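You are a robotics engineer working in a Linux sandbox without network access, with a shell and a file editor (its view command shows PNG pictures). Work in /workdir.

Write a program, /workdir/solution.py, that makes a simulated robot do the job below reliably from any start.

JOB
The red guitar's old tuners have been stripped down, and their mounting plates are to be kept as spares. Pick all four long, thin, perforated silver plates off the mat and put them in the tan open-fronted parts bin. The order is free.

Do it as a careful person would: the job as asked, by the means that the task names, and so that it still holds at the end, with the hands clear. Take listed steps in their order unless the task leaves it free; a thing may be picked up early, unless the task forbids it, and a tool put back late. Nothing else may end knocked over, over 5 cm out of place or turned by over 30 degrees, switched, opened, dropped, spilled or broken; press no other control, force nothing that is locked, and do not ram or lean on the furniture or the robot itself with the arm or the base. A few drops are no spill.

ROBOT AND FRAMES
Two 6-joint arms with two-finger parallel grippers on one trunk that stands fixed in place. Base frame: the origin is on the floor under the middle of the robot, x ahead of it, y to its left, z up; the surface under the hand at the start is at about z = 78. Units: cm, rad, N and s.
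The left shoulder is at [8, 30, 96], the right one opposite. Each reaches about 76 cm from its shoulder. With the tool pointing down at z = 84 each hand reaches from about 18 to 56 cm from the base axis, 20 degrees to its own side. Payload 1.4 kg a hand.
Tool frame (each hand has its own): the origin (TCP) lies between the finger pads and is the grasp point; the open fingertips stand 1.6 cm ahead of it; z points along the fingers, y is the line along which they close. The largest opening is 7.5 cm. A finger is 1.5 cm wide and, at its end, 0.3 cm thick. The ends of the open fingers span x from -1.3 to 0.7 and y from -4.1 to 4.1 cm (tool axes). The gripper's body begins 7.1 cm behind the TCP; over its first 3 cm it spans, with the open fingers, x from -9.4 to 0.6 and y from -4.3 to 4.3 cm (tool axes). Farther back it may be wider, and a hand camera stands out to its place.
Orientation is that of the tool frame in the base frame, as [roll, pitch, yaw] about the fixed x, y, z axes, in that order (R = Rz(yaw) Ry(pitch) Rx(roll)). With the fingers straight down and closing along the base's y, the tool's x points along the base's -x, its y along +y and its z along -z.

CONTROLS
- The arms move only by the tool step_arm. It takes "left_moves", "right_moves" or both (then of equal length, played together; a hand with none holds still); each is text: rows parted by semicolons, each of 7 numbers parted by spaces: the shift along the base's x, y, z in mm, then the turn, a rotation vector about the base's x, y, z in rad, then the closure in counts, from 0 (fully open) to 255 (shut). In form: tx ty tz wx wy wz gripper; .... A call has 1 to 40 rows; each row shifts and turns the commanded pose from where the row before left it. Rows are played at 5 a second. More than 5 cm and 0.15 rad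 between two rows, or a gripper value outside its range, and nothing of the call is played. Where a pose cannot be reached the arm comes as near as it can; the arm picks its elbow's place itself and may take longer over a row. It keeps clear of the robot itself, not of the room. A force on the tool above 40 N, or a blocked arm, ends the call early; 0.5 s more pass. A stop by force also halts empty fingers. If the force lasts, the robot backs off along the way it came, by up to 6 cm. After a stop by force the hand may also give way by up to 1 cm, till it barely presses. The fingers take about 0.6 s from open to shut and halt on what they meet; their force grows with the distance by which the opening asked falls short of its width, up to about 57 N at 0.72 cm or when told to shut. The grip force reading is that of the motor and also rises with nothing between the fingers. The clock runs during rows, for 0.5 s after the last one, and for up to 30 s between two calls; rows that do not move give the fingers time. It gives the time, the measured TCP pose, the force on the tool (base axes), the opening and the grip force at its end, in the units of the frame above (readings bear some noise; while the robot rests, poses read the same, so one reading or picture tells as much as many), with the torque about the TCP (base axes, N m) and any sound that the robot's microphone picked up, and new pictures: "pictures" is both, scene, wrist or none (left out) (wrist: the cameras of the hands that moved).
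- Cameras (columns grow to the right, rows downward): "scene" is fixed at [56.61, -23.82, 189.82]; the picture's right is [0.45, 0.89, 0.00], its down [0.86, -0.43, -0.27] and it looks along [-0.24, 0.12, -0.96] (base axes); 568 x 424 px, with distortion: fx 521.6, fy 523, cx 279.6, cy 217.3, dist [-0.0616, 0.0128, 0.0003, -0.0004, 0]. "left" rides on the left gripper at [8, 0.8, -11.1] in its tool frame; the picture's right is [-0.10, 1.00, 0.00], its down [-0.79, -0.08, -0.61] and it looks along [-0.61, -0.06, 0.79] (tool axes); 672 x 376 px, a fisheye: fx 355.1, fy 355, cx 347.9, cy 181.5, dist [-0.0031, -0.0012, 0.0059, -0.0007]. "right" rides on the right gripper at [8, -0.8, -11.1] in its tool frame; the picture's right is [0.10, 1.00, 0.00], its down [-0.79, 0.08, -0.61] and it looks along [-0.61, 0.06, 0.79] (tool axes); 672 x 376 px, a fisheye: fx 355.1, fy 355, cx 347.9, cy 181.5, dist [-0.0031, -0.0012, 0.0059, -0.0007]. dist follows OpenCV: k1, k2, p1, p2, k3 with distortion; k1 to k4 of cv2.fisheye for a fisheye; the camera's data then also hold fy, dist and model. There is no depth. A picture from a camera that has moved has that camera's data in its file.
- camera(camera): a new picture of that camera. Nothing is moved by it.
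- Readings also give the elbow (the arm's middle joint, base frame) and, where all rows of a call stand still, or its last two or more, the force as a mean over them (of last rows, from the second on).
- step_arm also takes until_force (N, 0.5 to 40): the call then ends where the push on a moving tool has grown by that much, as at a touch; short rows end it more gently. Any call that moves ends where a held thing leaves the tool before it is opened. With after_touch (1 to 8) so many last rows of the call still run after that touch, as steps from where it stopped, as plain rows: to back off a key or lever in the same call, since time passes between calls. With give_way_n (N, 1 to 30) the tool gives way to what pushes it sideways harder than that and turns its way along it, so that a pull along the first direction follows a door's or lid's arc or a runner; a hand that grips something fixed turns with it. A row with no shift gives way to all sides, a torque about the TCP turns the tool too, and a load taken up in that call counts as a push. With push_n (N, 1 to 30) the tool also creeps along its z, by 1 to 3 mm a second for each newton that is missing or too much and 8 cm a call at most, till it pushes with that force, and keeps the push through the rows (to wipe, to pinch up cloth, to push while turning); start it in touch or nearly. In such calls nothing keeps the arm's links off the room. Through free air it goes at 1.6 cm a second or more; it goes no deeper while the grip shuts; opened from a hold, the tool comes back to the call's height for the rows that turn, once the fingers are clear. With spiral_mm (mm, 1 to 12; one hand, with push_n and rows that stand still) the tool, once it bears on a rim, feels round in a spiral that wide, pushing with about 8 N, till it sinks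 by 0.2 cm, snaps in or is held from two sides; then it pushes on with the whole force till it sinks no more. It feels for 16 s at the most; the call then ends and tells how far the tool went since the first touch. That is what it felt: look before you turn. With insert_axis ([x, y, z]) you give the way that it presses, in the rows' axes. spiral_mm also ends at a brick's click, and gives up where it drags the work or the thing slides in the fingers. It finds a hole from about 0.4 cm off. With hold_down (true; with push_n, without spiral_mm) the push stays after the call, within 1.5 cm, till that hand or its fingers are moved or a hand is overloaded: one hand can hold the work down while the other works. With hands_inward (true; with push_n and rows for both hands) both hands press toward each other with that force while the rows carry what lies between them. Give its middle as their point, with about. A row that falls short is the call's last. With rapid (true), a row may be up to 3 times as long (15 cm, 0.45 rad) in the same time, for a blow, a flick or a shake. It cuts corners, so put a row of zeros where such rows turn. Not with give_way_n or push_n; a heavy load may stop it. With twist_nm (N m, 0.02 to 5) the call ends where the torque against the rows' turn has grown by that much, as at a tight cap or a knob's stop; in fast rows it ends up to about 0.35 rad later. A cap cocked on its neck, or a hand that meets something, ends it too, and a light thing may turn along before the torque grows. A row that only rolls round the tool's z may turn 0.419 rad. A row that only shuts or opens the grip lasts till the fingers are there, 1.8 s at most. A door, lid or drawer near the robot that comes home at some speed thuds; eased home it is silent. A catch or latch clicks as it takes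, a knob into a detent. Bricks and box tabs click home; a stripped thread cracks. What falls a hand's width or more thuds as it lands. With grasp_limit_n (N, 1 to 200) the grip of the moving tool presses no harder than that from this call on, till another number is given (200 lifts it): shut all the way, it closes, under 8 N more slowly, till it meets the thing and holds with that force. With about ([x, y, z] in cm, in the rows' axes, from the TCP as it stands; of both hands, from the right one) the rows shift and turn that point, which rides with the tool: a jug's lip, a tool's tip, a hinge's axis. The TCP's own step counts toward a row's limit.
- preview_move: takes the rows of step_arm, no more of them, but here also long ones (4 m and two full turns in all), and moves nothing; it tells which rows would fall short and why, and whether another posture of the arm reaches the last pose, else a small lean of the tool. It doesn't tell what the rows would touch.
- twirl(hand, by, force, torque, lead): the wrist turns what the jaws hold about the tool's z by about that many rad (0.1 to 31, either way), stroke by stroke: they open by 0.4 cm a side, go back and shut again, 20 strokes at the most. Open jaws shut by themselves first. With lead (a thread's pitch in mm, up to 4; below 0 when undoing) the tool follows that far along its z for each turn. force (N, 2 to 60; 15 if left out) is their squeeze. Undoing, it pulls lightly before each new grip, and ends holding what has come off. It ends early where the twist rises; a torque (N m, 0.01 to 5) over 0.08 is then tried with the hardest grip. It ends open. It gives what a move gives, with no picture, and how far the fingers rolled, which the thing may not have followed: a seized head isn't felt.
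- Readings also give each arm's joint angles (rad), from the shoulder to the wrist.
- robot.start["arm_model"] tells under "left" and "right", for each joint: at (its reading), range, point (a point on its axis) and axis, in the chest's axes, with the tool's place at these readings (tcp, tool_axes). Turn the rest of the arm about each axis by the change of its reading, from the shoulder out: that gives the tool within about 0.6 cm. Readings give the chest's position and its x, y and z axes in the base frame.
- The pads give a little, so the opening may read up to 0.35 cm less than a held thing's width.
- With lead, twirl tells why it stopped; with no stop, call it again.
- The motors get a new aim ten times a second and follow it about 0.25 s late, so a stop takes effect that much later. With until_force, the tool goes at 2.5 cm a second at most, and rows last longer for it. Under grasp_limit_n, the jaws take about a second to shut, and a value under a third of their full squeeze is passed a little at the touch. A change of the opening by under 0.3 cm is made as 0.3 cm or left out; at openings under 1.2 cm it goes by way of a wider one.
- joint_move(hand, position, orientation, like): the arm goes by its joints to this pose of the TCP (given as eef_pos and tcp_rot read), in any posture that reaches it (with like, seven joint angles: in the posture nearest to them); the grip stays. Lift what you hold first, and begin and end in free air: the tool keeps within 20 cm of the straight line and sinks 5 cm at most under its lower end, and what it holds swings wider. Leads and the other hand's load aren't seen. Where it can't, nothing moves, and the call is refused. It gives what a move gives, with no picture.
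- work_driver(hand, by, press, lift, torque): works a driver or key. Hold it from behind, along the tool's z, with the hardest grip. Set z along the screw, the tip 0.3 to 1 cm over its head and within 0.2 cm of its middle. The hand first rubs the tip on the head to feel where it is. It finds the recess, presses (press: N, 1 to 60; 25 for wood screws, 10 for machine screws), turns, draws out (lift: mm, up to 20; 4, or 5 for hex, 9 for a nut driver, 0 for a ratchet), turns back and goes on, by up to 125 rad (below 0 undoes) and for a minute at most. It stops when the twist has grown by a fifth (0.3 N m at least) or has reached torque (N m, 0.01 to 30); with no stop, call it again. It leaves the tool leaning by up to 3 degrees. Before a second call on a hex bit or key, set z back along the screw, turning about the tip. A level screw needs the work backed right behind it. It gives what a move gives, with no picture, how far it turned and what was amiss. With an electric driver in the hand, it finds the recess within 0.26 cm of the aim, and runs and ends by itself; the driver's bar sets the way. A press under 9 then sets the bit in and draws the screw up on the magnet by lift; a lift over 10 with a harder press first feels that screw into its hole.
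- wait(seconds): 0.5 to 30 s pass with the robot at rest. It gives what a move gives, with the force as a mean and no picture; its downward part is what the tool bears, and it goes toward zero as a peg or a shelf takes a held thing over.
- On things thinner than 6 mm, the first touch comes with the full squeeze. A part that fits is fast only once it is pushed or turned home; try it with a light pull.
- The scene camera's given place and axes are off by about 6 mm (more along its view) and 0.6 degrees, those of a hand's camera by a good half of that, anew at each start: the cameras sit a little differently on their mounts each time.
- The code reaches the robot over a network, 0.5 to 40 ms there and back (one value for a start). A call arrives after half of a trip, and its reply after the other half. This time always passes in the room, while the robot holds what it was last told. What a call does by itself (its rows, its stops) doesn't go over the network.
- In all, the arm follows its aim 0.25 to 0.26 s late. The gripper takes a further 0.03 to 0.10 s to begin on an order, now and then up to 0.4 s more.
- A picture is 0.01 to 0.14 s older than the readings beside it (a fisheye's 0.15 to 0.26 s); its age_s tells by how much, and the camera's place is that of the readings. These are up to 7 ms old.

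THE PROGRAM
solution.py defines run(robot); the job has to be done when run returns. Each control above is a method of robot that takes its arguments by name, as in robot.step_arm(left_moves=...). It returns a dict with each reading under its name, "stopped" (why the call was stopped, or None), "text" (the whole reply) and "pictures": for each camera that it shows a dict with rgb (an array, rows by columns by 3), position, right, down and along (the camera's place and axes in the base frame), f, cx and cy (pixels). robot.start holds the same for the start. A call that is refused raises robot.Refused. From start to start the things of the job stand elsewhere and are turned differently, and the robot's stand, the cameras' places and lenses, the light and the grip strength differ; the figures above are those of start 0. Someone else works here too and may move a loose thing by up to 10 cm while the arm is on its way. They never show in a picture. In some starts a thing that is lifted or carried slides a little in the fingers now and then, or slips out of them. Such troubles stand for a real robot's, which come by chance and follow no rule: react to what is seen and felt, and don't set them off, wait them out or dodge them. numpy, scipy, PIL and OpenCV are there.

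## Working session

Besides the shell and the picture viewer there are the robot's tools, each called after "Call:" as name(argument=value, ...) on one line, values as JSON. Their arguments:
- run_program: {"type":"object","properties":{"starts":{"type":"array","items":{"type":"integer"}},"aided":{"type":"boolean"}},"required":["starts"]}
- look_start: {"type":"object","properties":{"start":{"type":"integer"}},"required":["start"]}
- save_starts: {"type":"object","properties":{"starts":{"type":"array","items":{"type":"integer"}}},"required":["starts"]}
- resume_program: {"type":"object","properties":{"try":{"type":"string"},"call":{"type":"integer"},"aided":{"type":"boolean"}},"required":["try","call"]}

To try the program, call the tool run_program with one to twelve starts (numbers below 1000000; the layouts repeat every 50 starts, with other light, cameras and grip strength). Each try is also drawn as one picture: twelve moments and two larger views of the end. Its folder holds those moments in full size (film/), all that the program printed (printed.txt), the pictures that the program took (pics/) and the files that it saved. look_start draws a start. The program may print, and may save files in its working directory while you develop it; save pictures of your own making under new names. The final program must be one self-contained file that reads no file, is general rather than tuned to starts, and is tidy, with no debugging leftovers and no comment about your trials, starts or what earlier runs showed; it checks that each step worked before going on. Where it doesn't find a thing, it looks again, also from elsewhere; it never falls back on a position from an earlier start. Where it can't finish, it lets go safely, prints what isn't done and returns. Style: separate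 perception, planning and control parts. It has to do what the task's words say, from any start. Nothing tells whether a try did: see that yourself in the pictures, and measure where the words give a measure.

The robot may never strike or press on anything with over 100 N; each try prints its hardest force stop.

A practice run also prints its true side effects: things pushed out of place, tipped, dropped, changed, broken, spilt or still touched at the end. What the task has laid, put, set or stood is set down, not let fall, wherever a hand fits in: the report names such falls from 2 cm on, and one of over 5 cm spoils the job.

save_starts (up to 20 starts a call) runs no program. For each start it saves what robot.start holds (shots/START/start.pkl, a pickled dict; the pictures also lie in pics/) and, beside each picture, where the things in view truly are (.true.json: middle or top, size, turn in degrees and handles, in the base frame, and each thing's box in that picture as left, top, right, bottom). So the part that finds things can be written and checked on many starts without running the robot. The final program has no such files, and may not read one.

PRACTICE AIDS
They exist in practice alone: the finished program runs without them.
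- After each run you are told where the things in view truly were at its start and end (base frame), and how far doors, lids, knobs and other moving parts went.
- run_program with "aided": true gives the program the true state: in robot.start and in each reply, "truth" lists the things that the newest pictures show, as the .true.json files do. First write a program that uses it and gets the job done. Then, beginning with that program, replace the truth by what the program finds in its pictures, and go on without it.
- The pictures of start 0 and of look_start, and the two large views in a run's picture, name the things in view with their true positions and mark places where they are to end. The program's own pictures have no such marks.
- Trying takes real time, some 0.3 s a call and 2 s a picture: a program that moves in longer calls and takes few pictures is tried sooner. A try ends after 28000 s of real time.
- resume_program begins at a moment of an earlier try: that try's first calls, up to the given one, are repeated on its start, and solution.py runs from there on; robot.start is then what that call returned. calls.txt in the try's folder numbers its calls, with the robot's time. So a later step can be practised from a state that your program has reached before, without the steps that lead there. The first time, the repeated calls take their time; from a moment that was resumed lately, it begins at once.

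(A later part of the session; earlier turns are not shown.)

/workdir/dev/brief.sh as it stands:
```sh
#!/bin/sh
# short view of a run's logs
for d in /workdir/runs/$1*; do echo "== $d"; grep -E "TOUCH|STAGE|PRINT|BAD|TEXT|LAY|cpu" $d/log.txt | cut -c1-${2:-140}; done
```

```bash
cd /workdir && cat dev/p4.py; cat dev/hooks.py
```

```text
# =============================================================================
# Control
# =============================================================================

JOINT_FRICTION = np.array([0.003, 0.011, 0.009, 0.006, 0.006, 0.005])   # how far each joint trails
JOINT_SAG = np.array([0.0, 0.002, -0.007, 0.002, 0.0, 0.0])
PARKED = np.array([-1.4, 0.1, 1.7, 0.85, np.pi / 2, 0.0])       # swung outward, clear of the bench
ASIDE = np.array([-0.3, 0.25, 1.6, 0.95, np.pi / 2, 0.0])       # out of view, but over the mat
FAST, CAREFUL, SLOW = (3.0, 0.12), (1.2, 0.06), (0.5, 0.03)     # cm and rad a row
HELD_WIDTHS = (1.4, 2.1)
MOST_ROUNDS = 24


class Setback(Exception):
    """A step didn't work, so the hand withdraws and the bench is looked at anew."""


class Hand:
    """Moves one arm and its fingers, and keeps track of where they truly are."""

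    def __init__(self, robot, side):
        self.robot, self.side = robot, side
        self.arm = Kinematics(robot.start, side)
        self.read(robot.start)
        self.command = self.joints
        self.asked_opening = self.opening
        self.load = None                # the held plate's pose in the tool frame
        self.last_look = self.joints

    def read(self, reply):
        self.joints = np.delete(reply[f"{self.side}_joint angles"], 2)
        self.opening = reply[f"{self.side}_gripper_width"]

    @property
    def pose(self):
        return self.arm.true_pose(self.joints)

    @property
    def points(self):
        return hand_points(self.opening, self.load)

    @property
    def height(self):
        """How far the lowest point of the hand or its load is over the mat."""
        return lowest_z(self.pose, self.points) - MAT_Z

    def holds_plate(self):
        return HELD_WIDTHS[0] < self.opening < HELD_WIDTHS[1]

    def play(self, commands, **options):
        """Plays one row for each of these joint commands."""
        closure = round(255 * (1 - min(self.asked_opening / FULL_OPENING, 1)))
        for start in range(0, len(commands), 40):
            part = commands[start:start + 40]
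            poses = self.arm.forward(np.vstack([self.command, part]))
            rows = [" ".join(f"{value:.5f}" for value in step_between(*pair) * (10, 10, 10, 1, 1, 1))
                    + f" {closure}" for pair in zip(poses, poses[1:])]
            reply = self.robot.step_arm(**{f"{self.side}_moves": "; ".join(rows)}, **options)
            self.read(reply)
            lost = np.abs(part[-1] - self.joints).max() > 0.12
            self.command = self.joints if reply["stopped"] or lost else part[-1]
            if self.load is not None and not self.holds_plate():
                self.load = None
                raise Setback("the plate has left the fingers")
            if reply["stopped"] or lost:
                raise Setback(reply["stopped"] or "the arm fell short of its aim")
        return reply

    def follow(self, path, pace):
        """Goes through these joint readings, aiming ahead by as much as friction holds back."""
        path = densify(np.vstack([self.joints, path]), 8)
        poses = self.arm.forward(path)
        rows = [max(np.divide(gap_between(*pair), pace)) for pair in zip(poses, poses[1:])]
        progress = np.cumsum([0] + rows) + 1e-6 * np.arange(len(path))
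        stops = np.linspace(0, progress[-1], int(progress[-1]) + 2)
        path = np.stack([np.interp(stops, progress, q) for q in path.T], 1)
        lead = np.clip(self.command - self.joints - JOINT_SAG, -1.6 * JOINT_FRICTION,
                       1.6 * JOINT_FRICTION)
        commands = []
        for joints, move in zip(path[1:], np.diff(path, axis=0)):
            lead = np.clip(lead + 3 * move, np.minimum(lead, -JOINT_FRICTION),
                           np.maximum(lead, JOINT_FRICTION))
            commands.append(joints + JOINT_SAG + lead)
        return self.play(np.clip(commands, self.arm.low - 0.1, self.arm.high - 0.005))

    def go(self, poses, pace):
        self.follow(self.arm.joints_for(np.reshape(poses, (-1, 4, 4))), pace)

    def cross_to(self, joints):
        if np.abs(joints - self.joints).max() > 0.03:
            self.follow(plan_crossing(self.arm, self.joints, joints, self.points), FAST)

    def settle(self, pose):
        """Brings the tool to this pose as nearly as friction lets it."""
        for _ in range(4):
            distance, angle = gap_between(self.pose @ shift(*FINGERTIP), pose @ shift(*FINGERTIP))
            if distance < 0.22 and angle < 0.025:
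                return
            self.go(pose, SLOW)

    def press_down(self, expected_drop):
        """Lowers the tool until it bears lightly on something, about this far below."""
        start = self.pose
        self.go([shift(z=-share * expected_drop) @ start for share in (0.5, 1.0)], SLOW)
        for _ in range(7):
            before = self.pose
            step = self.arm.joints_for(shift(z=-0.4) @ before) - self.joints
            self.play([self.command + step])
            if before[2, 3] - self.pose[2, 3] < 0.17 and start[2, 3] - before[2, 3] > expected_drop - 0.7:
                return
        if start[2, 3] - self.pose[2, 3] > expected_drop + 1.5:
            raise Setback("nothing was felt under the hand")

    def set_opening(self, opening):
        self.asked_opening = opening
        self.play([self.command] * 3)

    def look(self, bench, pictures="wrist"):
        """Corrects the arm's error from a new picture. Gives the fit, and all the pictures."""
        taken = self.play([self.command] * 2, pictures=pictures)["pictures"]
        view = hand_view(taken[self.side], self.arm.forward(self.joints), self.opening, self.load)
        travel = np.clip(np.abs(self.joints - self.last_look).max(), 0.15, 1.0)
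        self.arm.covariance = self.arm.covariance + travel * np.diag(self.arm.ERROR_DRIFT ** 2)
        self.last_look = self.joints
        overlay = locate_hand(view, self.arm, self.joints, bench)
        if overlay.convincing():
            self.arm.error = self.arm.error + overlay.change
            self.arm.covariance = overlay.covariance
            view.camera = overlay.camera
        return overlay, taken


class Job:
    def __init__(self, robot):
        self.robot = robot
        self.hands = {side: Hand(robot, side) for side in ("left", "right")}
        self.arms = [hand.arm for hand in self.hands.values()]
        self.bench = None
        self.laid = 0
        self.failures = []          # (side, tool pose) of touches that came to nothing
        self.way_out = None         # the tool poses by which the working hand came down

    # ---- The job as a whole -------------------------------------------------

    def run(self):
        for hand in self.hands.values():
            hand.asked_opening = PINCH_OPENING
            self.attempt(hand, hand.go, shift(z=7.0) @ hand.pose, FAST)
        for hand in self.hands.values():
            if self.survey():
                self.attempt(hand, self.calibrate, hand)
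        for _ in range(MOST_ROUNDS):
            if not self.survey():
                return "the bin can't be found"
            if not self.bench.plates and self.laid >= PLATE_COUNT:
                return None
            touch = plan_next(self.arms, self.bench, self.failures)
            if touch is None and self.laid + len(self.bench.plates) < PLATE_COUNT:
                self.search()
                touch = plan_next(self.arms, self.bench, self.failures)
            if touch is None:
                return "no hand gets at what is left" if self.bench.plates else "no more are found"
            step = self.fetch if touch.slide is None else self.rake
            if not self.attempt(self.hands[touch.side], step, self.hands[touch.side], touch):
                self.failures.append((touch.side, touch.plate @ touch.down))
        return "too many attempts have failed"

    def attempt(self, hand, step, *arguments):
        """Runs a step, then parks the hand, whatever came of it. Tells whether the step worked."""
        try:
            step(*arguments)
            return True
        except (Setback, self.robot.Refused) as setback:
            print(f"{hand.side} hand: {setback}")
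            return False
        finally:
            self.withdraw(hand)

    def withdraw(self, hand):
        """Lets go of any plate on the mat or in the bin, climbs out and parks."""
        for _ in range(4):
            try:
                if hand.load is not None:
                    self.set_down_anyhow(hand)
                self.climb_out(hand)
                hand.cross_to(PARKED)
                return
            except (Setback, self.robot.Refused) as setback:
                print(f"{hand.side} hand, withdrawing: {setback}")

    def survey(self):
        for _ in range(3):
            bench = survey(View(self.robot.camera(camera="scene")["pictures"]["scene"]), self.bench)
            if bench:
                self.bench = bench
                return True
        return False

    # ---- Looking ------------------------------------------------------------

    def calibrate(self, hand):
        """Finds out how this arm's readings err, from a good view of the bin and the plates."""
        subjects = landmarks(self.bench)
        for choice in (subjects, subjects[:1] + subjects[2::2], subjects[:1] + subjects[3::2]):
            hand.cross_to(plan_look(hand.arm, self.bench, choice))
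            if hand.look(self.bench)[0].convincing():
                return
        raise Setback("its camera doesn't show the bench as expected")

    def search(self):
        """Looks around the bin with the hands' cameras until one finds a plate."""
        known = len(self.bench.plates)
        for area in search_areas(self.bench):
            hand = self.hands["left" if area[:, 1].mean() > 0 else "right"]
            self.attempt(hand, self.inspect, hand, area)
            if len(self.bench.plates) > known:
                return

    def inspect(self, hand, area):
        hand.cross_to(plan_look(hand.arm, self.bench, [area] * 4 + landmarks(self.bench)[:1]))
        for plate in find_plates(hand.look(self.bench)[0].view, self.bench.bin):
            if all(gap_between(plate, other)[0] > 2.0 for other in self.bench.plates):
                self.bench.plates.append(plate)

    def check_bin(self, hand):
        """Takes the look that comes before each descent, and tells if the bin is still in place."""
        overlay, pictures = hand.look(self.bench, "both")
        return overlay, not bin_has_moved(self.bench, View(pictures["scene"]))

    def track_plate(self, overlay, index):
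        """Updates the plate that the hand is going for from the hand's last look."""
        outline = overlay.outlines[1 + index]
        if outline.in_view >= 25 and outline.support < 0.45:
            raise Setback("the plate isn't where it was")
        if overlay.convincing():
            self.bench.plates[index] = outline.found
        elif overlay.in_view() >= 40:
            raise Setback("the bench doesn't look as it did")

    # ---- Steps --------------------------------------------------------------

    def go_down(self, hand, touch):
        """Brings the fingertips onto the mat at the plate, following it by the hand's camera."""
        plates = self.bench.plates
        index = next(k for k, plate in enumerate(plates) if np.allclose(plate, touch.plate))
        hand.asked_opening = touch.opening
        hand.cross_to(hand.arm.joints_for(touch.plate @ touch.way[-1]))
        overlay, in_place = self.check_bin(hand)
        if not in_place:
            raise Setback("the bin has been moved")
        self.track_plate(overlay, index)
        heights = touch.way[:, 2, 3] - touch.way[0, 2, 3]
        hover = max(1, np.argmin(np.abs(heights - 4.5)))
        for stretch in (touch.way[hover:], touch.way[:hover]):
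            self.way_out = plates[index] @ touch.way
            hand.go(plates[index] @ stretch[::-1], CAREFUL)
            self.track_plate(hand.look(self.bench)[0], index)
        self.way_out = plates[index] @ touch.way
        hand.settle(self.way_out[0])
        hand.press_down(hand.height)
        return plates.pop(index)

    def climb_out(self, hand):
        """Goes back up to travel height by the way that the hand came down."""
        if self.way_out is not None:
            above = self.way_out[self.way_out[:, 2, 3] > hand.pose[2, 3] + 0.3]
            if len(above):
                hand.go(above, CAREFUL)
            self.way_out = None

    def rake(self, hand, touch):
        plate = self.go_down(hand, touch)
        pressing = hand.arm.true_pose(hand.command - JOINT_SAG)[2, 3] - hand.pose[2, 3]
        start = shift(z=min(pressing + 0.4, -0.4)) @ hand.pose
        hand.go(straight_way(start, shift(*plate[:3, :3] @ touch.slide) @ start, 1.0), SLOW)
        back = shift(*plate[:3, :3] @ touch.slide * -0.05) @ hand.pose
        way = way_up(hand.arm, self.bench, back, hand.points)
        self.way_out = self.way_out if way is None else way

    def fetch(self, hand, touch):
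        """Pinches a plate, and lays it in the bin or, if this grip won't do, nearer to hand."""
        plate = self.go_down(hand, touch)
        hand.set_opening(0.0)
        if not hand.holds_plate():
            hand.set_opening(PINCH_OPENING)
            raise Setback("the fingers closed without the plate")
        tool = np.linalg.inv(plate) @ hand.pose
        end = 0.0 if tool[1, 1] > 0 else np.pi
        along = apply(turn("z", end) @ tool, FINGERTIP[None])[0, 0]
        hand.load = np.linalg.inv(grip_pose(along, np.arctan2(-tool[2, 0], -tool[2, 2])))
        self.climb_out(hand)
        for _ in range(3):
            laying = plan_laying(hand.arm, self.bench, hand.load, LANES[self.laid % len(LANES)])
            if laying is None or laying.cost > RESTAGE_COST + 1.0:
                staging = plan_staging(self.arms, hand.arm, self.bench, hand.load)
                if staging and (laying is None or staging.cost < laying.cost + 2.0):
                    return self.stage(hand, staging)
            if laying is None:
                break
            hand.cross_to(hand.arm.joints_for(self.bench.bin @ laying.way[-1]))
            if self.check_bin(hand)[1]:
                return self.lay(hand, laying)
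            hand.cross_to(ASIDE)
            if not self.survey():
                break
        raise Setback("there is no way into the bin with this grip")

    def lay(self, hand, laying):
        self.way_out = way = self.bench.bin @ laying.way
        floor = MAT_Z + BIN_FLOOR
        heights = lowest_z(way, hand.points) - floor
        near = shift(z=2.0) @ way[0]
        hand.go([*way[heights > 2.6][::-1], near], CAREFUL)
        self.laid += 1              # from here on, the plate ends in the bin even if it slips
        self.put_down(hand, hand.height - BIN_FLOOR - 0.4 * (self.laid > 2))

    def stage(self, hand, touch):
        self.way_out, way = None, touch.plate @ touch.way
        hand.cross_to(hand.arm.joints_for(way[-1]))
        if not self.check_bin(hand)[1]:
            raise Setback("the bin has been moved")
        self.way_out = way
        hand.go(way[::-1], CAREFUL)
        self.put_down(hand, hand.height)

    def put_down(self, hand, drop):
        hand.press_down(drop)
        hand.load = None
        hand.set_opening(RELEASE_OPENING)
        hand.go(shift(z=1.2) @ hand.pose, SLOW)

    def set_down_anyhow(self, hand):
        """Sets a held plate on the mat after a setback."""
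        if hand.height > 2.5:
            self.climb_out(hand)
            hand.cross_to(ASIDE)
            self.survey()
            staging = plan_staging(self.arms, hand.arm, self.bench, hand.load)
            if staging:
                return self.stage(hand, staging)
            self.way_out = hand.pose[None]
        self.put_down(hand, hand.height)


def run(robot):
    job = Job(robot)
    trouble = job.run()
    if trouble:
        print(f"Not done: {job.laid} of {PLATE_COUNT} plates were laid in the bin, and {trouble}.")
    else:
        print("All four plates were laid in the bin, and none is left on the mat.")


# ---- dev hooks --------------------------------------------------------------
import pickle as _pickle, time as _time
np.set_printoptions(precision=2, suppress=True, linewidth=220)
_log = open("log.txt", "w"); _looks = []; _state = {"t": 0, "truth": None, "calls": 0}
def _say(*a): print("%5.1f #%d" % (_state["t"], _state["calls"]), *a, file=_log, flush=True)
_print = print
def _wrap(cls, name, after=None, before=None):
    inner = getattr(cls, name)
    def outer(self, *a, **k):
        if before: before(self, *a, **k)
        r = inner(self, *a, **k)
        if after: after(self, r, *a, **k)
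        return r
    setattr(cls, name, outer)
def _read(self, r, reply):
    _state["t"] = reply["t"]; _state["reply"] = reply
    if reply.get("stopped"): _say("STOP", reply["text"][:300].replace("\n", " / "), reply["stopped"])
    elif "short" in reply["text"] or "reach" in reply["text"]: _say("TEXT", [l for l in reply["text"].split("\n") if "short" in l or "reach" in l])
_wrap(Hand, "read", _read)
def _look(self, r, bench, *a):
    ov, taken = r
    d = step_between(self.arm.true_pose(self.joints, self.arm.error - ov.change * ov.convincing()), self.arm.true_pose(self.joints, self.arm.error + ov.change * (not ov.convincing())))
    _say("look%d" % len(_looks), self.side[0], "h%.1f" % self.height, "OK" if ov.convincing() else "BAD", "d", d[:3], "%.1f" % np.degrees(np.linalg.norm(d[3:])), "surp %.1f" % np.linalg.norm(ov.state),
         *["%s%d:%.2f" % ("B" if t.is_bin else "", t.in_view, t.support) for t in ov.outlines if t.in_view])
    im = ov.view.lens["rgb"][:, :, ::-1].copy()
    for t in ov.outlines:
        for u in t.edges(ov.view, ov.camera, t.found, ov.bin_pose)[1]: cv2.circle(im, tuple(int(round(x)) for x in u), 1, (0, 0, 255), -1)
    cv2.imwrite("look%02d.jpg" % len(_looks), im)
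    _looks.append(dict(side=self.side, pictures=taken, joints=self.joints, opening=self.opening, load=self.load, error=self.arm.error.copy(), cov=self.arm.covariance.copy(), change=ov.change, ok=ov.convincing(),
                       bin=bench.bin, plates=[t.pose for t in ov.outlines[1:]], truth=_state["reply"].get("truth")))
_wrap(Hand, "look", _look)
def _tip(h): return apply(h.pose, FINGERTIP[None])[0]
_wrap(Hand, "settle", lambda s, r, pose: _say("settled", _tip(s) - apply(pose, FINGERTIP[None])[0], "%.1f" % np.degrees(gap_between(s.pose, pose)[1])))
_wrap(Hand, "press_down", lambda s, r, d: _say("pressed h%.2f" % s.height, "over %.2f" % (s.pose[2, 3] - s.arm.true_pose(s.command - JOINT_SAG)[2, 3]), "slid", (_tip(s) - _state["tip"])[:2], "F", _state["reply"][s.side + "_ft_force"]),
      lambda s, d: _state.update(tip=_tip(s)))
_wrap(Hand, "set_opening", lambda s, r, o: _say("opening", o, s.opening))
def _survey(self, r):
    _say("survey", r and self.bench.bin[:2, 3], r and "%.0f" % np.degrees(yaw_of(self.bench.bin)), r and [(*p[:2, 3].round(1).tolist(), round(np.degrees(yaw_of(p)))) for p in self.bench.plates], "laid", self.laid)
_wrap(Job, "survey", _survey)
def _touch(self, hand, t):
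    d = t.down; tip = apply(d, FINGERTIP[None])[0]
    _say("TOUCH", t.side, "rake %s" % t.slide[:2] if t.slide is not None else "", "plate", t.plate[:2, 3], "cost %.1f" % t.cost, "at", tip[:2] * np.sign(d[1, 1]), "pitch %.0f roll %.0f" % (np.degrees(np.arctan2(-d[2, 0], -d[2, 2])), np.degrees(d[2, 1])),
         "room %.1f slack %.2f" % (room_around(self.bench, t.plate @ t.way, hand_points(t.opening)).min(), hand.arm.slack_at(t.plate @ d)))
_wrap(Job, "go_down", None, _touch); _wrap(Job, "stage", None, lambda s, h, t: (_say("STAGE"), _touch(s, h, t)))
_wrap(Job, "lay", None, lambda s, h, l: _say("LAY cost %.1f room %.1f" % (l.cost, room_around(s.bench, s.bench.bin @ l.way, hand_points(RELEASE_OPENING)).min()), "at", (l.way[0] @ h.load)[:3, 3]))
def print(*a, **k):
    if "file" not in k: _say("PRINT", *a)
    _print(*a, **k)
_run = run
def run(robot):
    t0 = _time.process_time()
    class Counted:
        start, Refused = robot.start, robot.Refused
        def __getattr__(self, name):
            def call(**k):
                _state["calls"] += 1
                return getattr(robot, name)(**k)
            return call
    try: _run(Counted())
    finally:
        _pickle.dump(_looks, open("looks.pkl", "wb")); _say("cpu %.0f" % (_time.process_time() - t0))
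```

```bash
cd /workdir && cut -c1-170 runs/008_start18/log.txt; ls runs/008_start18 runs/008_start18/film | head -80
```

```text
 10.2 #5 survey [48.04  6.87] 180 [(39.6, -4.1, 174), (50.7, -9.9, 119), (29.7, 24.9, 73), (60.3, 22.6, 139)] laid 0
 19.9 #7 look0 l h16.8 OK d [-0.09  1.55 -0.59] 4.8 surp 2.9 B87:0.83 64:1.00 98:1.00 98:1.00 6:0.67
 26.2 #9 survey [48.05  6.88] 180 [(39.6, -4.1, 174), (50.7, -9.9, 119), (29.7, 25.0, 73), (60.3, 22.6, 139)] laid 0
 36.0 #11 look1 r h21.8 OK d [-0.18 -0.15 -0.46] 3.1 surp 1.6 B60:0.93 81:1.00 98:1.00 98:0.74
 42.4 #13 survey [48.05  6.88] 180 [(39.6, -4.1, 174), (50.7, -9.9, 119), (60.3, 22.6, 139), (29.7, 25.0, 73)] laid 0
 42.4 #13 TOUCH left  plate [29.73 24.95] cost 0.6 at [0. 0.] pitch 8 roll 0 room 7.5 slack 0.24
 51.7 #15 look2 l h14.6 OK d [ 0.49 -0.84 -0.02] 1.6 surp 3.8 B46:0.80 98:1.00 70:1.00
 55.2 #17 look3 l h5.4 OK d [ 0.11 -0.1   0.  ] 0.2 surp 1.2 B21:0.43 90:0.98 88:1.00
 57.6 #19 look4 l h1.2 BAD d [ 0.13 -0.02 -0.01] 0.4 surp 1.4 B15:0.27 18:1.00 88:0.09
 57.6 #19 PRINT left hand: the plate isn't where it was
 64.8 #22 survey [48.05  6.88] 180 [(39.6, -4.1, 174), (50.7, -9.9, 119), (60.3, 22.6, 139), (31.2, 17.9, 67)] laid 0
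 64.8 #22 TOUCH left  plate [31.24 17.88] cost 1.0 at [1.8 0. ] pitch -0 roll 0 room 2.5 slack 0.29
 74.4 #24 look5 l h14.7 OK d [0.16 0.29 0.01] 0.4 surp 2.0 B39:0.95 98:1.00 62:1.00
 77.7 #26 look6 l h5.7 OK d [0.06 0.07 0.16] 0.6 surp 2.0 B23:0.96 94:1.00 77:1.00
 80.1 #28 look7 l h1.3 OK d [-0.01  0.06  0.01] 0.1 surp 0.9 B15:0.93 68:0.97 85:0.94
 80.1 #28 settled [ 0.21 -0.03  0.02] 0.2
 82.1 #30 pressed h-0.04 over 0.89 slid [-0.01  0.  ] F [0.9, 1.0, 7.6]
 83.4 #31 opening 0.0 1.71
 90.1 #34 look8 l h14.6 OK d [-0.05  0.3   0.06] 0.5 surp 1.6 B30:1.00 59:1.00 95:1.00
 90.1 #34 LAY cost 0.7 room 2.0 at [ 4.27 -0.88  0.82]
 95.3 #37 pressed h0.56 over 1.18 slid [ 0.09 -0.02] F [-2.5, 2.1, 3.3]
 96.7 #38 opening 2.8 2.82
106.8 #42 survey [48.05  6.89] 180 [(39.6, -4.1, 174), (50.7, -9.9, 119), (60.3, 22.6, 139)] laid 1
106.8 #42 TOUCH left  plate [60.32 22.6 ] cost 1.0 at [-1.8  0. ] pitch 16 roll 0 room 2.1 slack 0.22
116.4 #44 look9 l h14.6 OK d [ 0.08 -0.1  -0.04] 0.7 surp 1.4 B58:0.93 83:0.90
119.7 #46 look10 l h5.5 OK d [ 0.04  0.07 -0.16] 0.5 surp 1.5 B40:0.72 83:0.87
122.1 #48 look11 l h1.1 OK d [ 0.04 -0.08 -0.07] 0.3 surp 1.0 B17:1.00 98:0.91
122.1 #48 settled [ 0.13 -0.05 -0.01] 0.5
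124.1 #50 pressed h-0.08 over 1.22 slid [0.03 0.  ] F [-0.8, 0.1, 3.4]
125.4 #51 opening 0.0 1.71
131.9 #54 look12 l h14.7 OK d [-0.25  0.26  0.21] 1.0 surp 2.1 B37:0.97 64:1.00
131.9 #54 LAY cost 0.7 room 2.0 at [4.26 0.88 0.8 ]
137.6 #58 pressed h0.50 over 1.55 slid [ 0.07 -0.21] F [0.3, -1.2, 7.3]
139.0 #59 opening 2.8 2.82
149.2 #63 survey [48.05  6.89] 180 [(39.6, -4.1, 174), (50.7, -9.9, 119)] laid 2
149.2 #63 TOUCH right  plate [50.69 -9.92] cost 1.0 at [-1.8  0. ] pitch 16 roll 0 room 2.9 slack 0.18
160.3 #65 look13 r h14.6 OK d [-0.   -0.12 -0.01] 0.2 surp 0.6 B58:0.93 98:1.00 67:1.00
163.5 #67 look14 r h5.3 OK d [-0.03  0.06 -0.1 ] 0.7 surp 1.4 B35:0.91 8:0.62 96:0.96
165.9 #69 look15 r h1.5 OK d [-0.    0.06 -0.03] 0.2 surp 0.6 B29:0.86 92:0.85
167.7 #71 settled [-0.1   0.01 -0.16] 0.4
170.3 #74 pressed h-0.38 over 1.28 slid [0.06 0.13] F [2.7, 0.8, 5.5]
171.7 #75 opening 0.0 1.71
180.4 #78 look16 r h14.8 OK d [ 0.13 -0.22  0.2 ] 0.4 surp 1.5 B41:0.98 2:1.00
180.4 #78 LAY cost 0.8 room 2.0 at [ 4.25 -0.94  0.81]
185.6 #81 pressed h0.81 over 1.24 slid [-0.04  0.18] F [2.1, 1.5, 5.2]
186.9 #82 opening 2.8 2.82
198.0 #86 survey [48.05  6.88] 180 [(39.6, -4.1, 174)] laid 3
198.0 #86 TOUCH right rake [0.   4.45] plate [39.59 -4.08] cost 6.1 at [0.   2.05] pitch -14 roll 0 room 1.0 slack 0.30
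210.5 #88 look17 r h14.4 OK d [ 0.27 -0.11 -0.12] 0.7 surp 1.2 B71:0.54 98:1.00
213.9 #90 look18 r h5.2 OK d [ 0.02 -0.15 -0.07] 0.2 surp 1.3 B15:0.93 75:0.97
216.2 #92 look19 r h1.0 BAD d [ 0.09 -0.02 -0.01] 0.1 surp 0.7 B5:0.40 8:0.62
216.2 #92 settled [ 0.06  0.04 -0.19] 0.2
218.2 #94 pressed h-0.35 over 0.77 slid [-0.03  0.04] F [-0.1, -1.2, 4.1]
229.9 #98 survey [48.05  6.88] 180 [(39.4, -6.3, 176)] laid 3
229.9 #98 TOUCH left  plate [39.38 -6.31] cost 2.6 at [ 1.8 -0. ] pitch 16 roll 4 room 1.7 slack 0.23
242.6 #100 look20 l h14.8 OK d [ 0.01  0.04 -0.  ] 0.4 surp 0.9 B51:0.84 40:1.00
246.0 #102 look21 l h5.3 OK d [ 0.03  0.03 -0.15] 0.4 surp 1.3 B35:1.00 68:0.88
248.3 #104 look22 l h0.8 OK d [ 0.05 -0.02 -0.17] 0.4 surp 1.6 B14:0.86 86:0.93
250.7 #107 settled [ 0.02  0.05 -0.03] 0.4
253.2 #110 pressed h0.05 over 1.56 slid [ 0.1  -0.17] F [-0.1, 0.6, 6.5]
254.5 #111 opening 0.0 1.71
260.6 #114 look23 l h14.7 OK d [-0.02 -0.22  0.26] 0.6 surp 2.3 B36:1.00
260.6 #114 LAY cost 0.7 room 2.0 at [4.26 0.92 0.78]
265.5 #117 pressed h0.87 over 1.17 slid [0.08 0.01] F [1.1, -1.5, 4.8]
266.9 #118 opening 2.8 2.82
276.9 #122 survey [48.05  6.88] 180 [] laid 4
276.9 #122 PRINT All four plates were laid in the bin, and none is left on the mat.
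276.9 #122 cpu 36
runs/008_start18:
calls.txt
film
film.png
log.txt
look00.jpg
look01.jpg
look02.jpg
look03.jpg
look04.jpg
look05.jpg
look06.jpg
look07.jpg
look08.jpg
look09.jpg
look10.jpg
look11.jpg
look12.jpg
look13.jpg
look14.jpg
look15.jpg
look16.jpg
look17.jpg
look18.jpg
look19.jpg
look20.jpg
look21.jpg
look22.jpg
look23.jpg
looks.pkl
pics
printed.txt
solution.py

runs/008_start18/film:
00_0s.png
01_19s.png
02_42s.png
03_65s.png
04_87s.png
05_107s.png
06_123s.png
07_149s.png
08_169s.png
09_210s.png
10_258s.png
11_277s.png
```

```bash
cd /workdir && dev/brief.sh 008
```

```text
== /workdir/runs/008_start13
 43.6 #13 TOUCH left  plate [41.54 15.36] cost 1.1 at [ 1.8 -0. ] pitch 25 roll 0 room 2.6 slack 0.50
 74.6 #27 LAY cost 1.1 room 1.3 at [ 4.33 -1.01  0.93]
 92.0 #35 TOUCH right  plate [ 51.21 -19.15] cost 1.3 at [-1.8  0. ] pitch -0 roll 0 room 2.7 slack 0.22
117.9 #48 LAY cost 1.2 room 1.2 at [4.22 1.1  1.08]
135.3 #56 TOUCH right  plate [ 36.15 -20.36] cost 1.3 at [-3.6  0. ] pitch -0 roll 0 room 3.1 slack 0.39
161.3 #70 LAY cost 1.1 room 1.4 at [ 4.24 -0.12  0.79]
178.8 #79 TOUCH left rake [0.   6.95] plate [64.7   7.47] cost 10.5 at [3.6  2.05] pitch 40 roll 0 room 1.4 slack 0.09
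212.5 #94 TOUCH left  plate [63.65 10.31] cost 3.9 at [3.6 0. ] pitch 40 roll 0 room 2.7 slack 0.11
238.9 #108 LAY cost 1.3 room 1.3 at [4.24 0.75 1.06]
256.0 #116 PRINT All four plates were laid in the bin, and none is left on the mat.
256.0 #116 cpu 30
== /workdir/runs/008_start15
 43.2 #13 TOUCH left  plate [56.16 29.09] cost 2.1 at [3.6 0. ] pitch 33 roll 0 room 9.4 slack 0.43
 71.8 #25 LAY cost 1.1 room 1.4 at [ 4.22 -1.    0.91]
 89.4 #33 TOUCH left  plate [54.77 25.27] cost 2.0 at [3.6 0. ] pitch 33 roll 0 room 5.4 slack 0.46
117.4 #47 STAGE
117.4 #47 TOUCH left  plate [56. 21.] cost 1.9 at [4.04 0.  ] pitch 34 roll -0 room 2.6 slack 0.41
136.4 #57 TOUCH left  plate [56.78 20.45] cost 1.9 at [ 3.6 -0. ] pitch 33 roll 0 room 2.3 slack 0.38
167.0 #72 LAY cost 1.4 room 1.3 at [4.21 1.02 0.96]
186.4 #80 TOUCH left  plate [ 45.41 -12.  ] cost 3.0 at [ 3.6 -0. ] pitch 40 roll 0 room 6.5 slack 0.19
217.4 #93 LAY cost 1.4 room 1.3 at [ 4.24 -0.86  1.03]
235.3 #102 TOUCH right  plate [ 64.62 -14.15] cost 6.4 at [-3.6  0. ] pitch 25 roll 0 room 3.7 slack 0.20
261.0 #116 STAGE
261.0 #116 TOUCH right  plate [44. -6.] cost 1.9 at [-3.37  0.  ] pitch 26 roll -0 room 2.9 slack 0.49
284.9 #126 TOUCH left  plate [44.97 -6.03] cost 2.6 at [ 3.6 -0. ] pitch 33 roll 4 room 2.2 slack 0.28
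316.2 #142 LAY cost 1.1 room 1.6 at [4.2  0.94 0.94]
336.0 #152 PRINT All four plates were laid in the bin, and none is left on the mat.
336.0 #152 cpu 54
== /workdir/runs/008_start18
 42.4 #13 TOUCH left  plate [29.73 24.95] cost 0.6 at [0. 0.] pitch 8 roll 0 room 7.5 slack 0.24
 57.6 #19 look4 l h1.2 BAD d [ 0.13 -0.02 -0.01] 0.4 surp 1.4 B15:0.27 18:1.00 88:0.09
 57.6 #19 PRINT left hand: the plate isn't where it was
 64.8 #22 TOUCH left  plate [31.24 17.88] cost 1.0 at [1.8 0. ] pitch -0 roll 0 room 2.5 slack 0.29
 90.1 #34 LAY cost 0.7 room 2.0 at [ 4.27 -0.88  0.82]
106.8 #42 TOUCH left  plate [60.32 22.6 ] cost 1.0 at [-1.8  0. ] pitch 16 roll 0 room 2.1 slack 0.22
131.9 #54 LAY cost 0.7 room 2.0 at [4.26 0.88 0.8 ]
149.2 #63 TOUCH right  plate [50.69 -9.92] cost 1.0 at [-1.8  0. ] pitch 16 roll 0 room 2.9 slack 0.18
180.4 #78 LAY cost 0.8 room 2.0 at [ 4.25 -0.94  0.81]
198.0 #86 TOUCH right rake [0.   4.45] plate [39.59 -4.08] cost 6.1 at [0.   2.05] pitch -14 roll 0 room 1.0 slack 0.30
216.2 #92 look19 r h1.0 BAD d [ 0.09 -0.02 -0.01] 0.1 surp 0.7 B5:0.40 8:0.62
229.9 #98 TOUCH left  plate [39.38 -6.31] cost 2.6 at [ 1.8 -0. ] pitch 16 roll 4 room 1.7 slack 0.23
260.6 #114 LAY cost 0.7 room 2.0 at [4.26 0.92 0.78]
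276.9 #122 PRINT All four plates were laid in the bin, and none is left on the mat.
276.9 #122 cpu 36
== /workdir/runs/008_start19
 42.8 #13 TOUCH left  plate [43.34 29.29] cost 0.6 at [0. 0.] pitch 16 roll 0 room 13.1 slack 0.44
 68.0 #26 LAY cost 0.7 room 2.0 at [ 4.26 -0.89  0.79]
 85.2 #34 TOUCH left rake [ 0.   -4.45] plate [48.55 15.17] cost 4.1 at [-0.   -2.05] pitch -14 roll 0 room 2.4 slack 0.35
116.8 #47 TOUCH left  plate [49.18 17.09] cost 1.4 at [-1.8  0. ] pitch 16 roll -4 room 2.2 slack 0.47
140.5 #59 LAY cost 0.7 room 2.0 at [4.25 0.93 0.81]
157.7 #67 TOUCH right rake [ 0.   -6.95] plate [30.68 -8.69] cost 5.9 at [-3.6  -2.05] pitch -26 roll 0 room 1.6 slack 0.22
190.3 #81 TOUCH left  plate [ 30.81 -12.26] cost 0.7 at [ 1.8 -0. ] pitch 16 roll 0 room 3.3 slack 0.21
220.6 #97 LAY cost 0.7 room 2.0 at [ 4.26 -0.85  0.8 ]
237.8 #105 TOUCH right rake [0.   6.95] plate [54.07 -7.93] cost 10.7 at [-0.    2.05] pitch 40 roll 21 room 0.7 slack 0.49
270.0 #119 TOUCH right  plate [ 54.03 -11.73] cost 0.7 at [0. 0.] pitch 16 roll 0 room 2.4 slack 0.22
296.1 #133 LAY cost 0.7 room 2.0 at [4.26 0.8  0.79]
313.2 #141 PRINT All four plates were laid in the bin, and none is left on the mat.
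313.2 #141 cpu 38
== /workdir/runs/008_start4
 43.5 #13 TOUCH left  plate [39.29 33.73] cost 2.0 at [1.8 0. ] pitch 25 roll 0 room 11.0 slack 0.34
 72.9 #29 LAY cost 1.5 room 1.0 at [ 4.31 -1.43  0.84]
 90.9 #38 TOUCH right  plate [ 59.24 -10.9 ] cost 3.4 at [ 3.6 -0. ] pitch 40 roll 0 room 3.9 slack 0.27
102.3 #40 look6 r h15.1 BAD d [-0.01  0.12  0.01] 0.1 surp 0.2 B7:0.86
117.9 #51 look9 r h14.7 BAD d [-0.07 -0.05 -0.11] 0.5 surp 0.7 B17:0.82
117.9 #51 LAY cost 2.1 room 0.8 at [4.13 1.24 1.09]
137.6 #59 TOUCH left  plate [45.22 -8.08] cost 3.9 at [3.6 0. ] pitch 33 roll 0 room 1.8 slack 0.11
170.1 #75 LAY cost 0.9 room 1.5 at [ 4.25 -0.92  0.8 ]
186.6 #83 TOUCH left rake [0.   6.95] plate [67.67 24.25] cost 10.5 at [-3.6  -2.05] pitch 40 roll 0 room 2.0 slack 0.19
219.5 #100 TOUCH left  plate [66.9  24.22] cost 4.8 at [ 1.8 -0. ] pitch 40 roll 0 room 5.1 slack 0.13
242.1 #111 STAGE
242.1 #111 TOUCH left  plate [50. 24.] cost 1.5 at [1.86 0.  ] pitch 40 roll -0 room 4.5 slack 0.40
263.2 #121 TOUCH left  plate [49.29 24.05] cost 1.4 at [ 3.6 -0. ] pitch 25 roll 0 room 2.6 slack 0.45
288.4 #135 LAY cost 2.6 room 1.2 at [4.12 0.71 1.11]
306.3 #143 PRINT All four plates were laid in the bin, and none is left on the mat.
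306.3 #143 cpu 39
```

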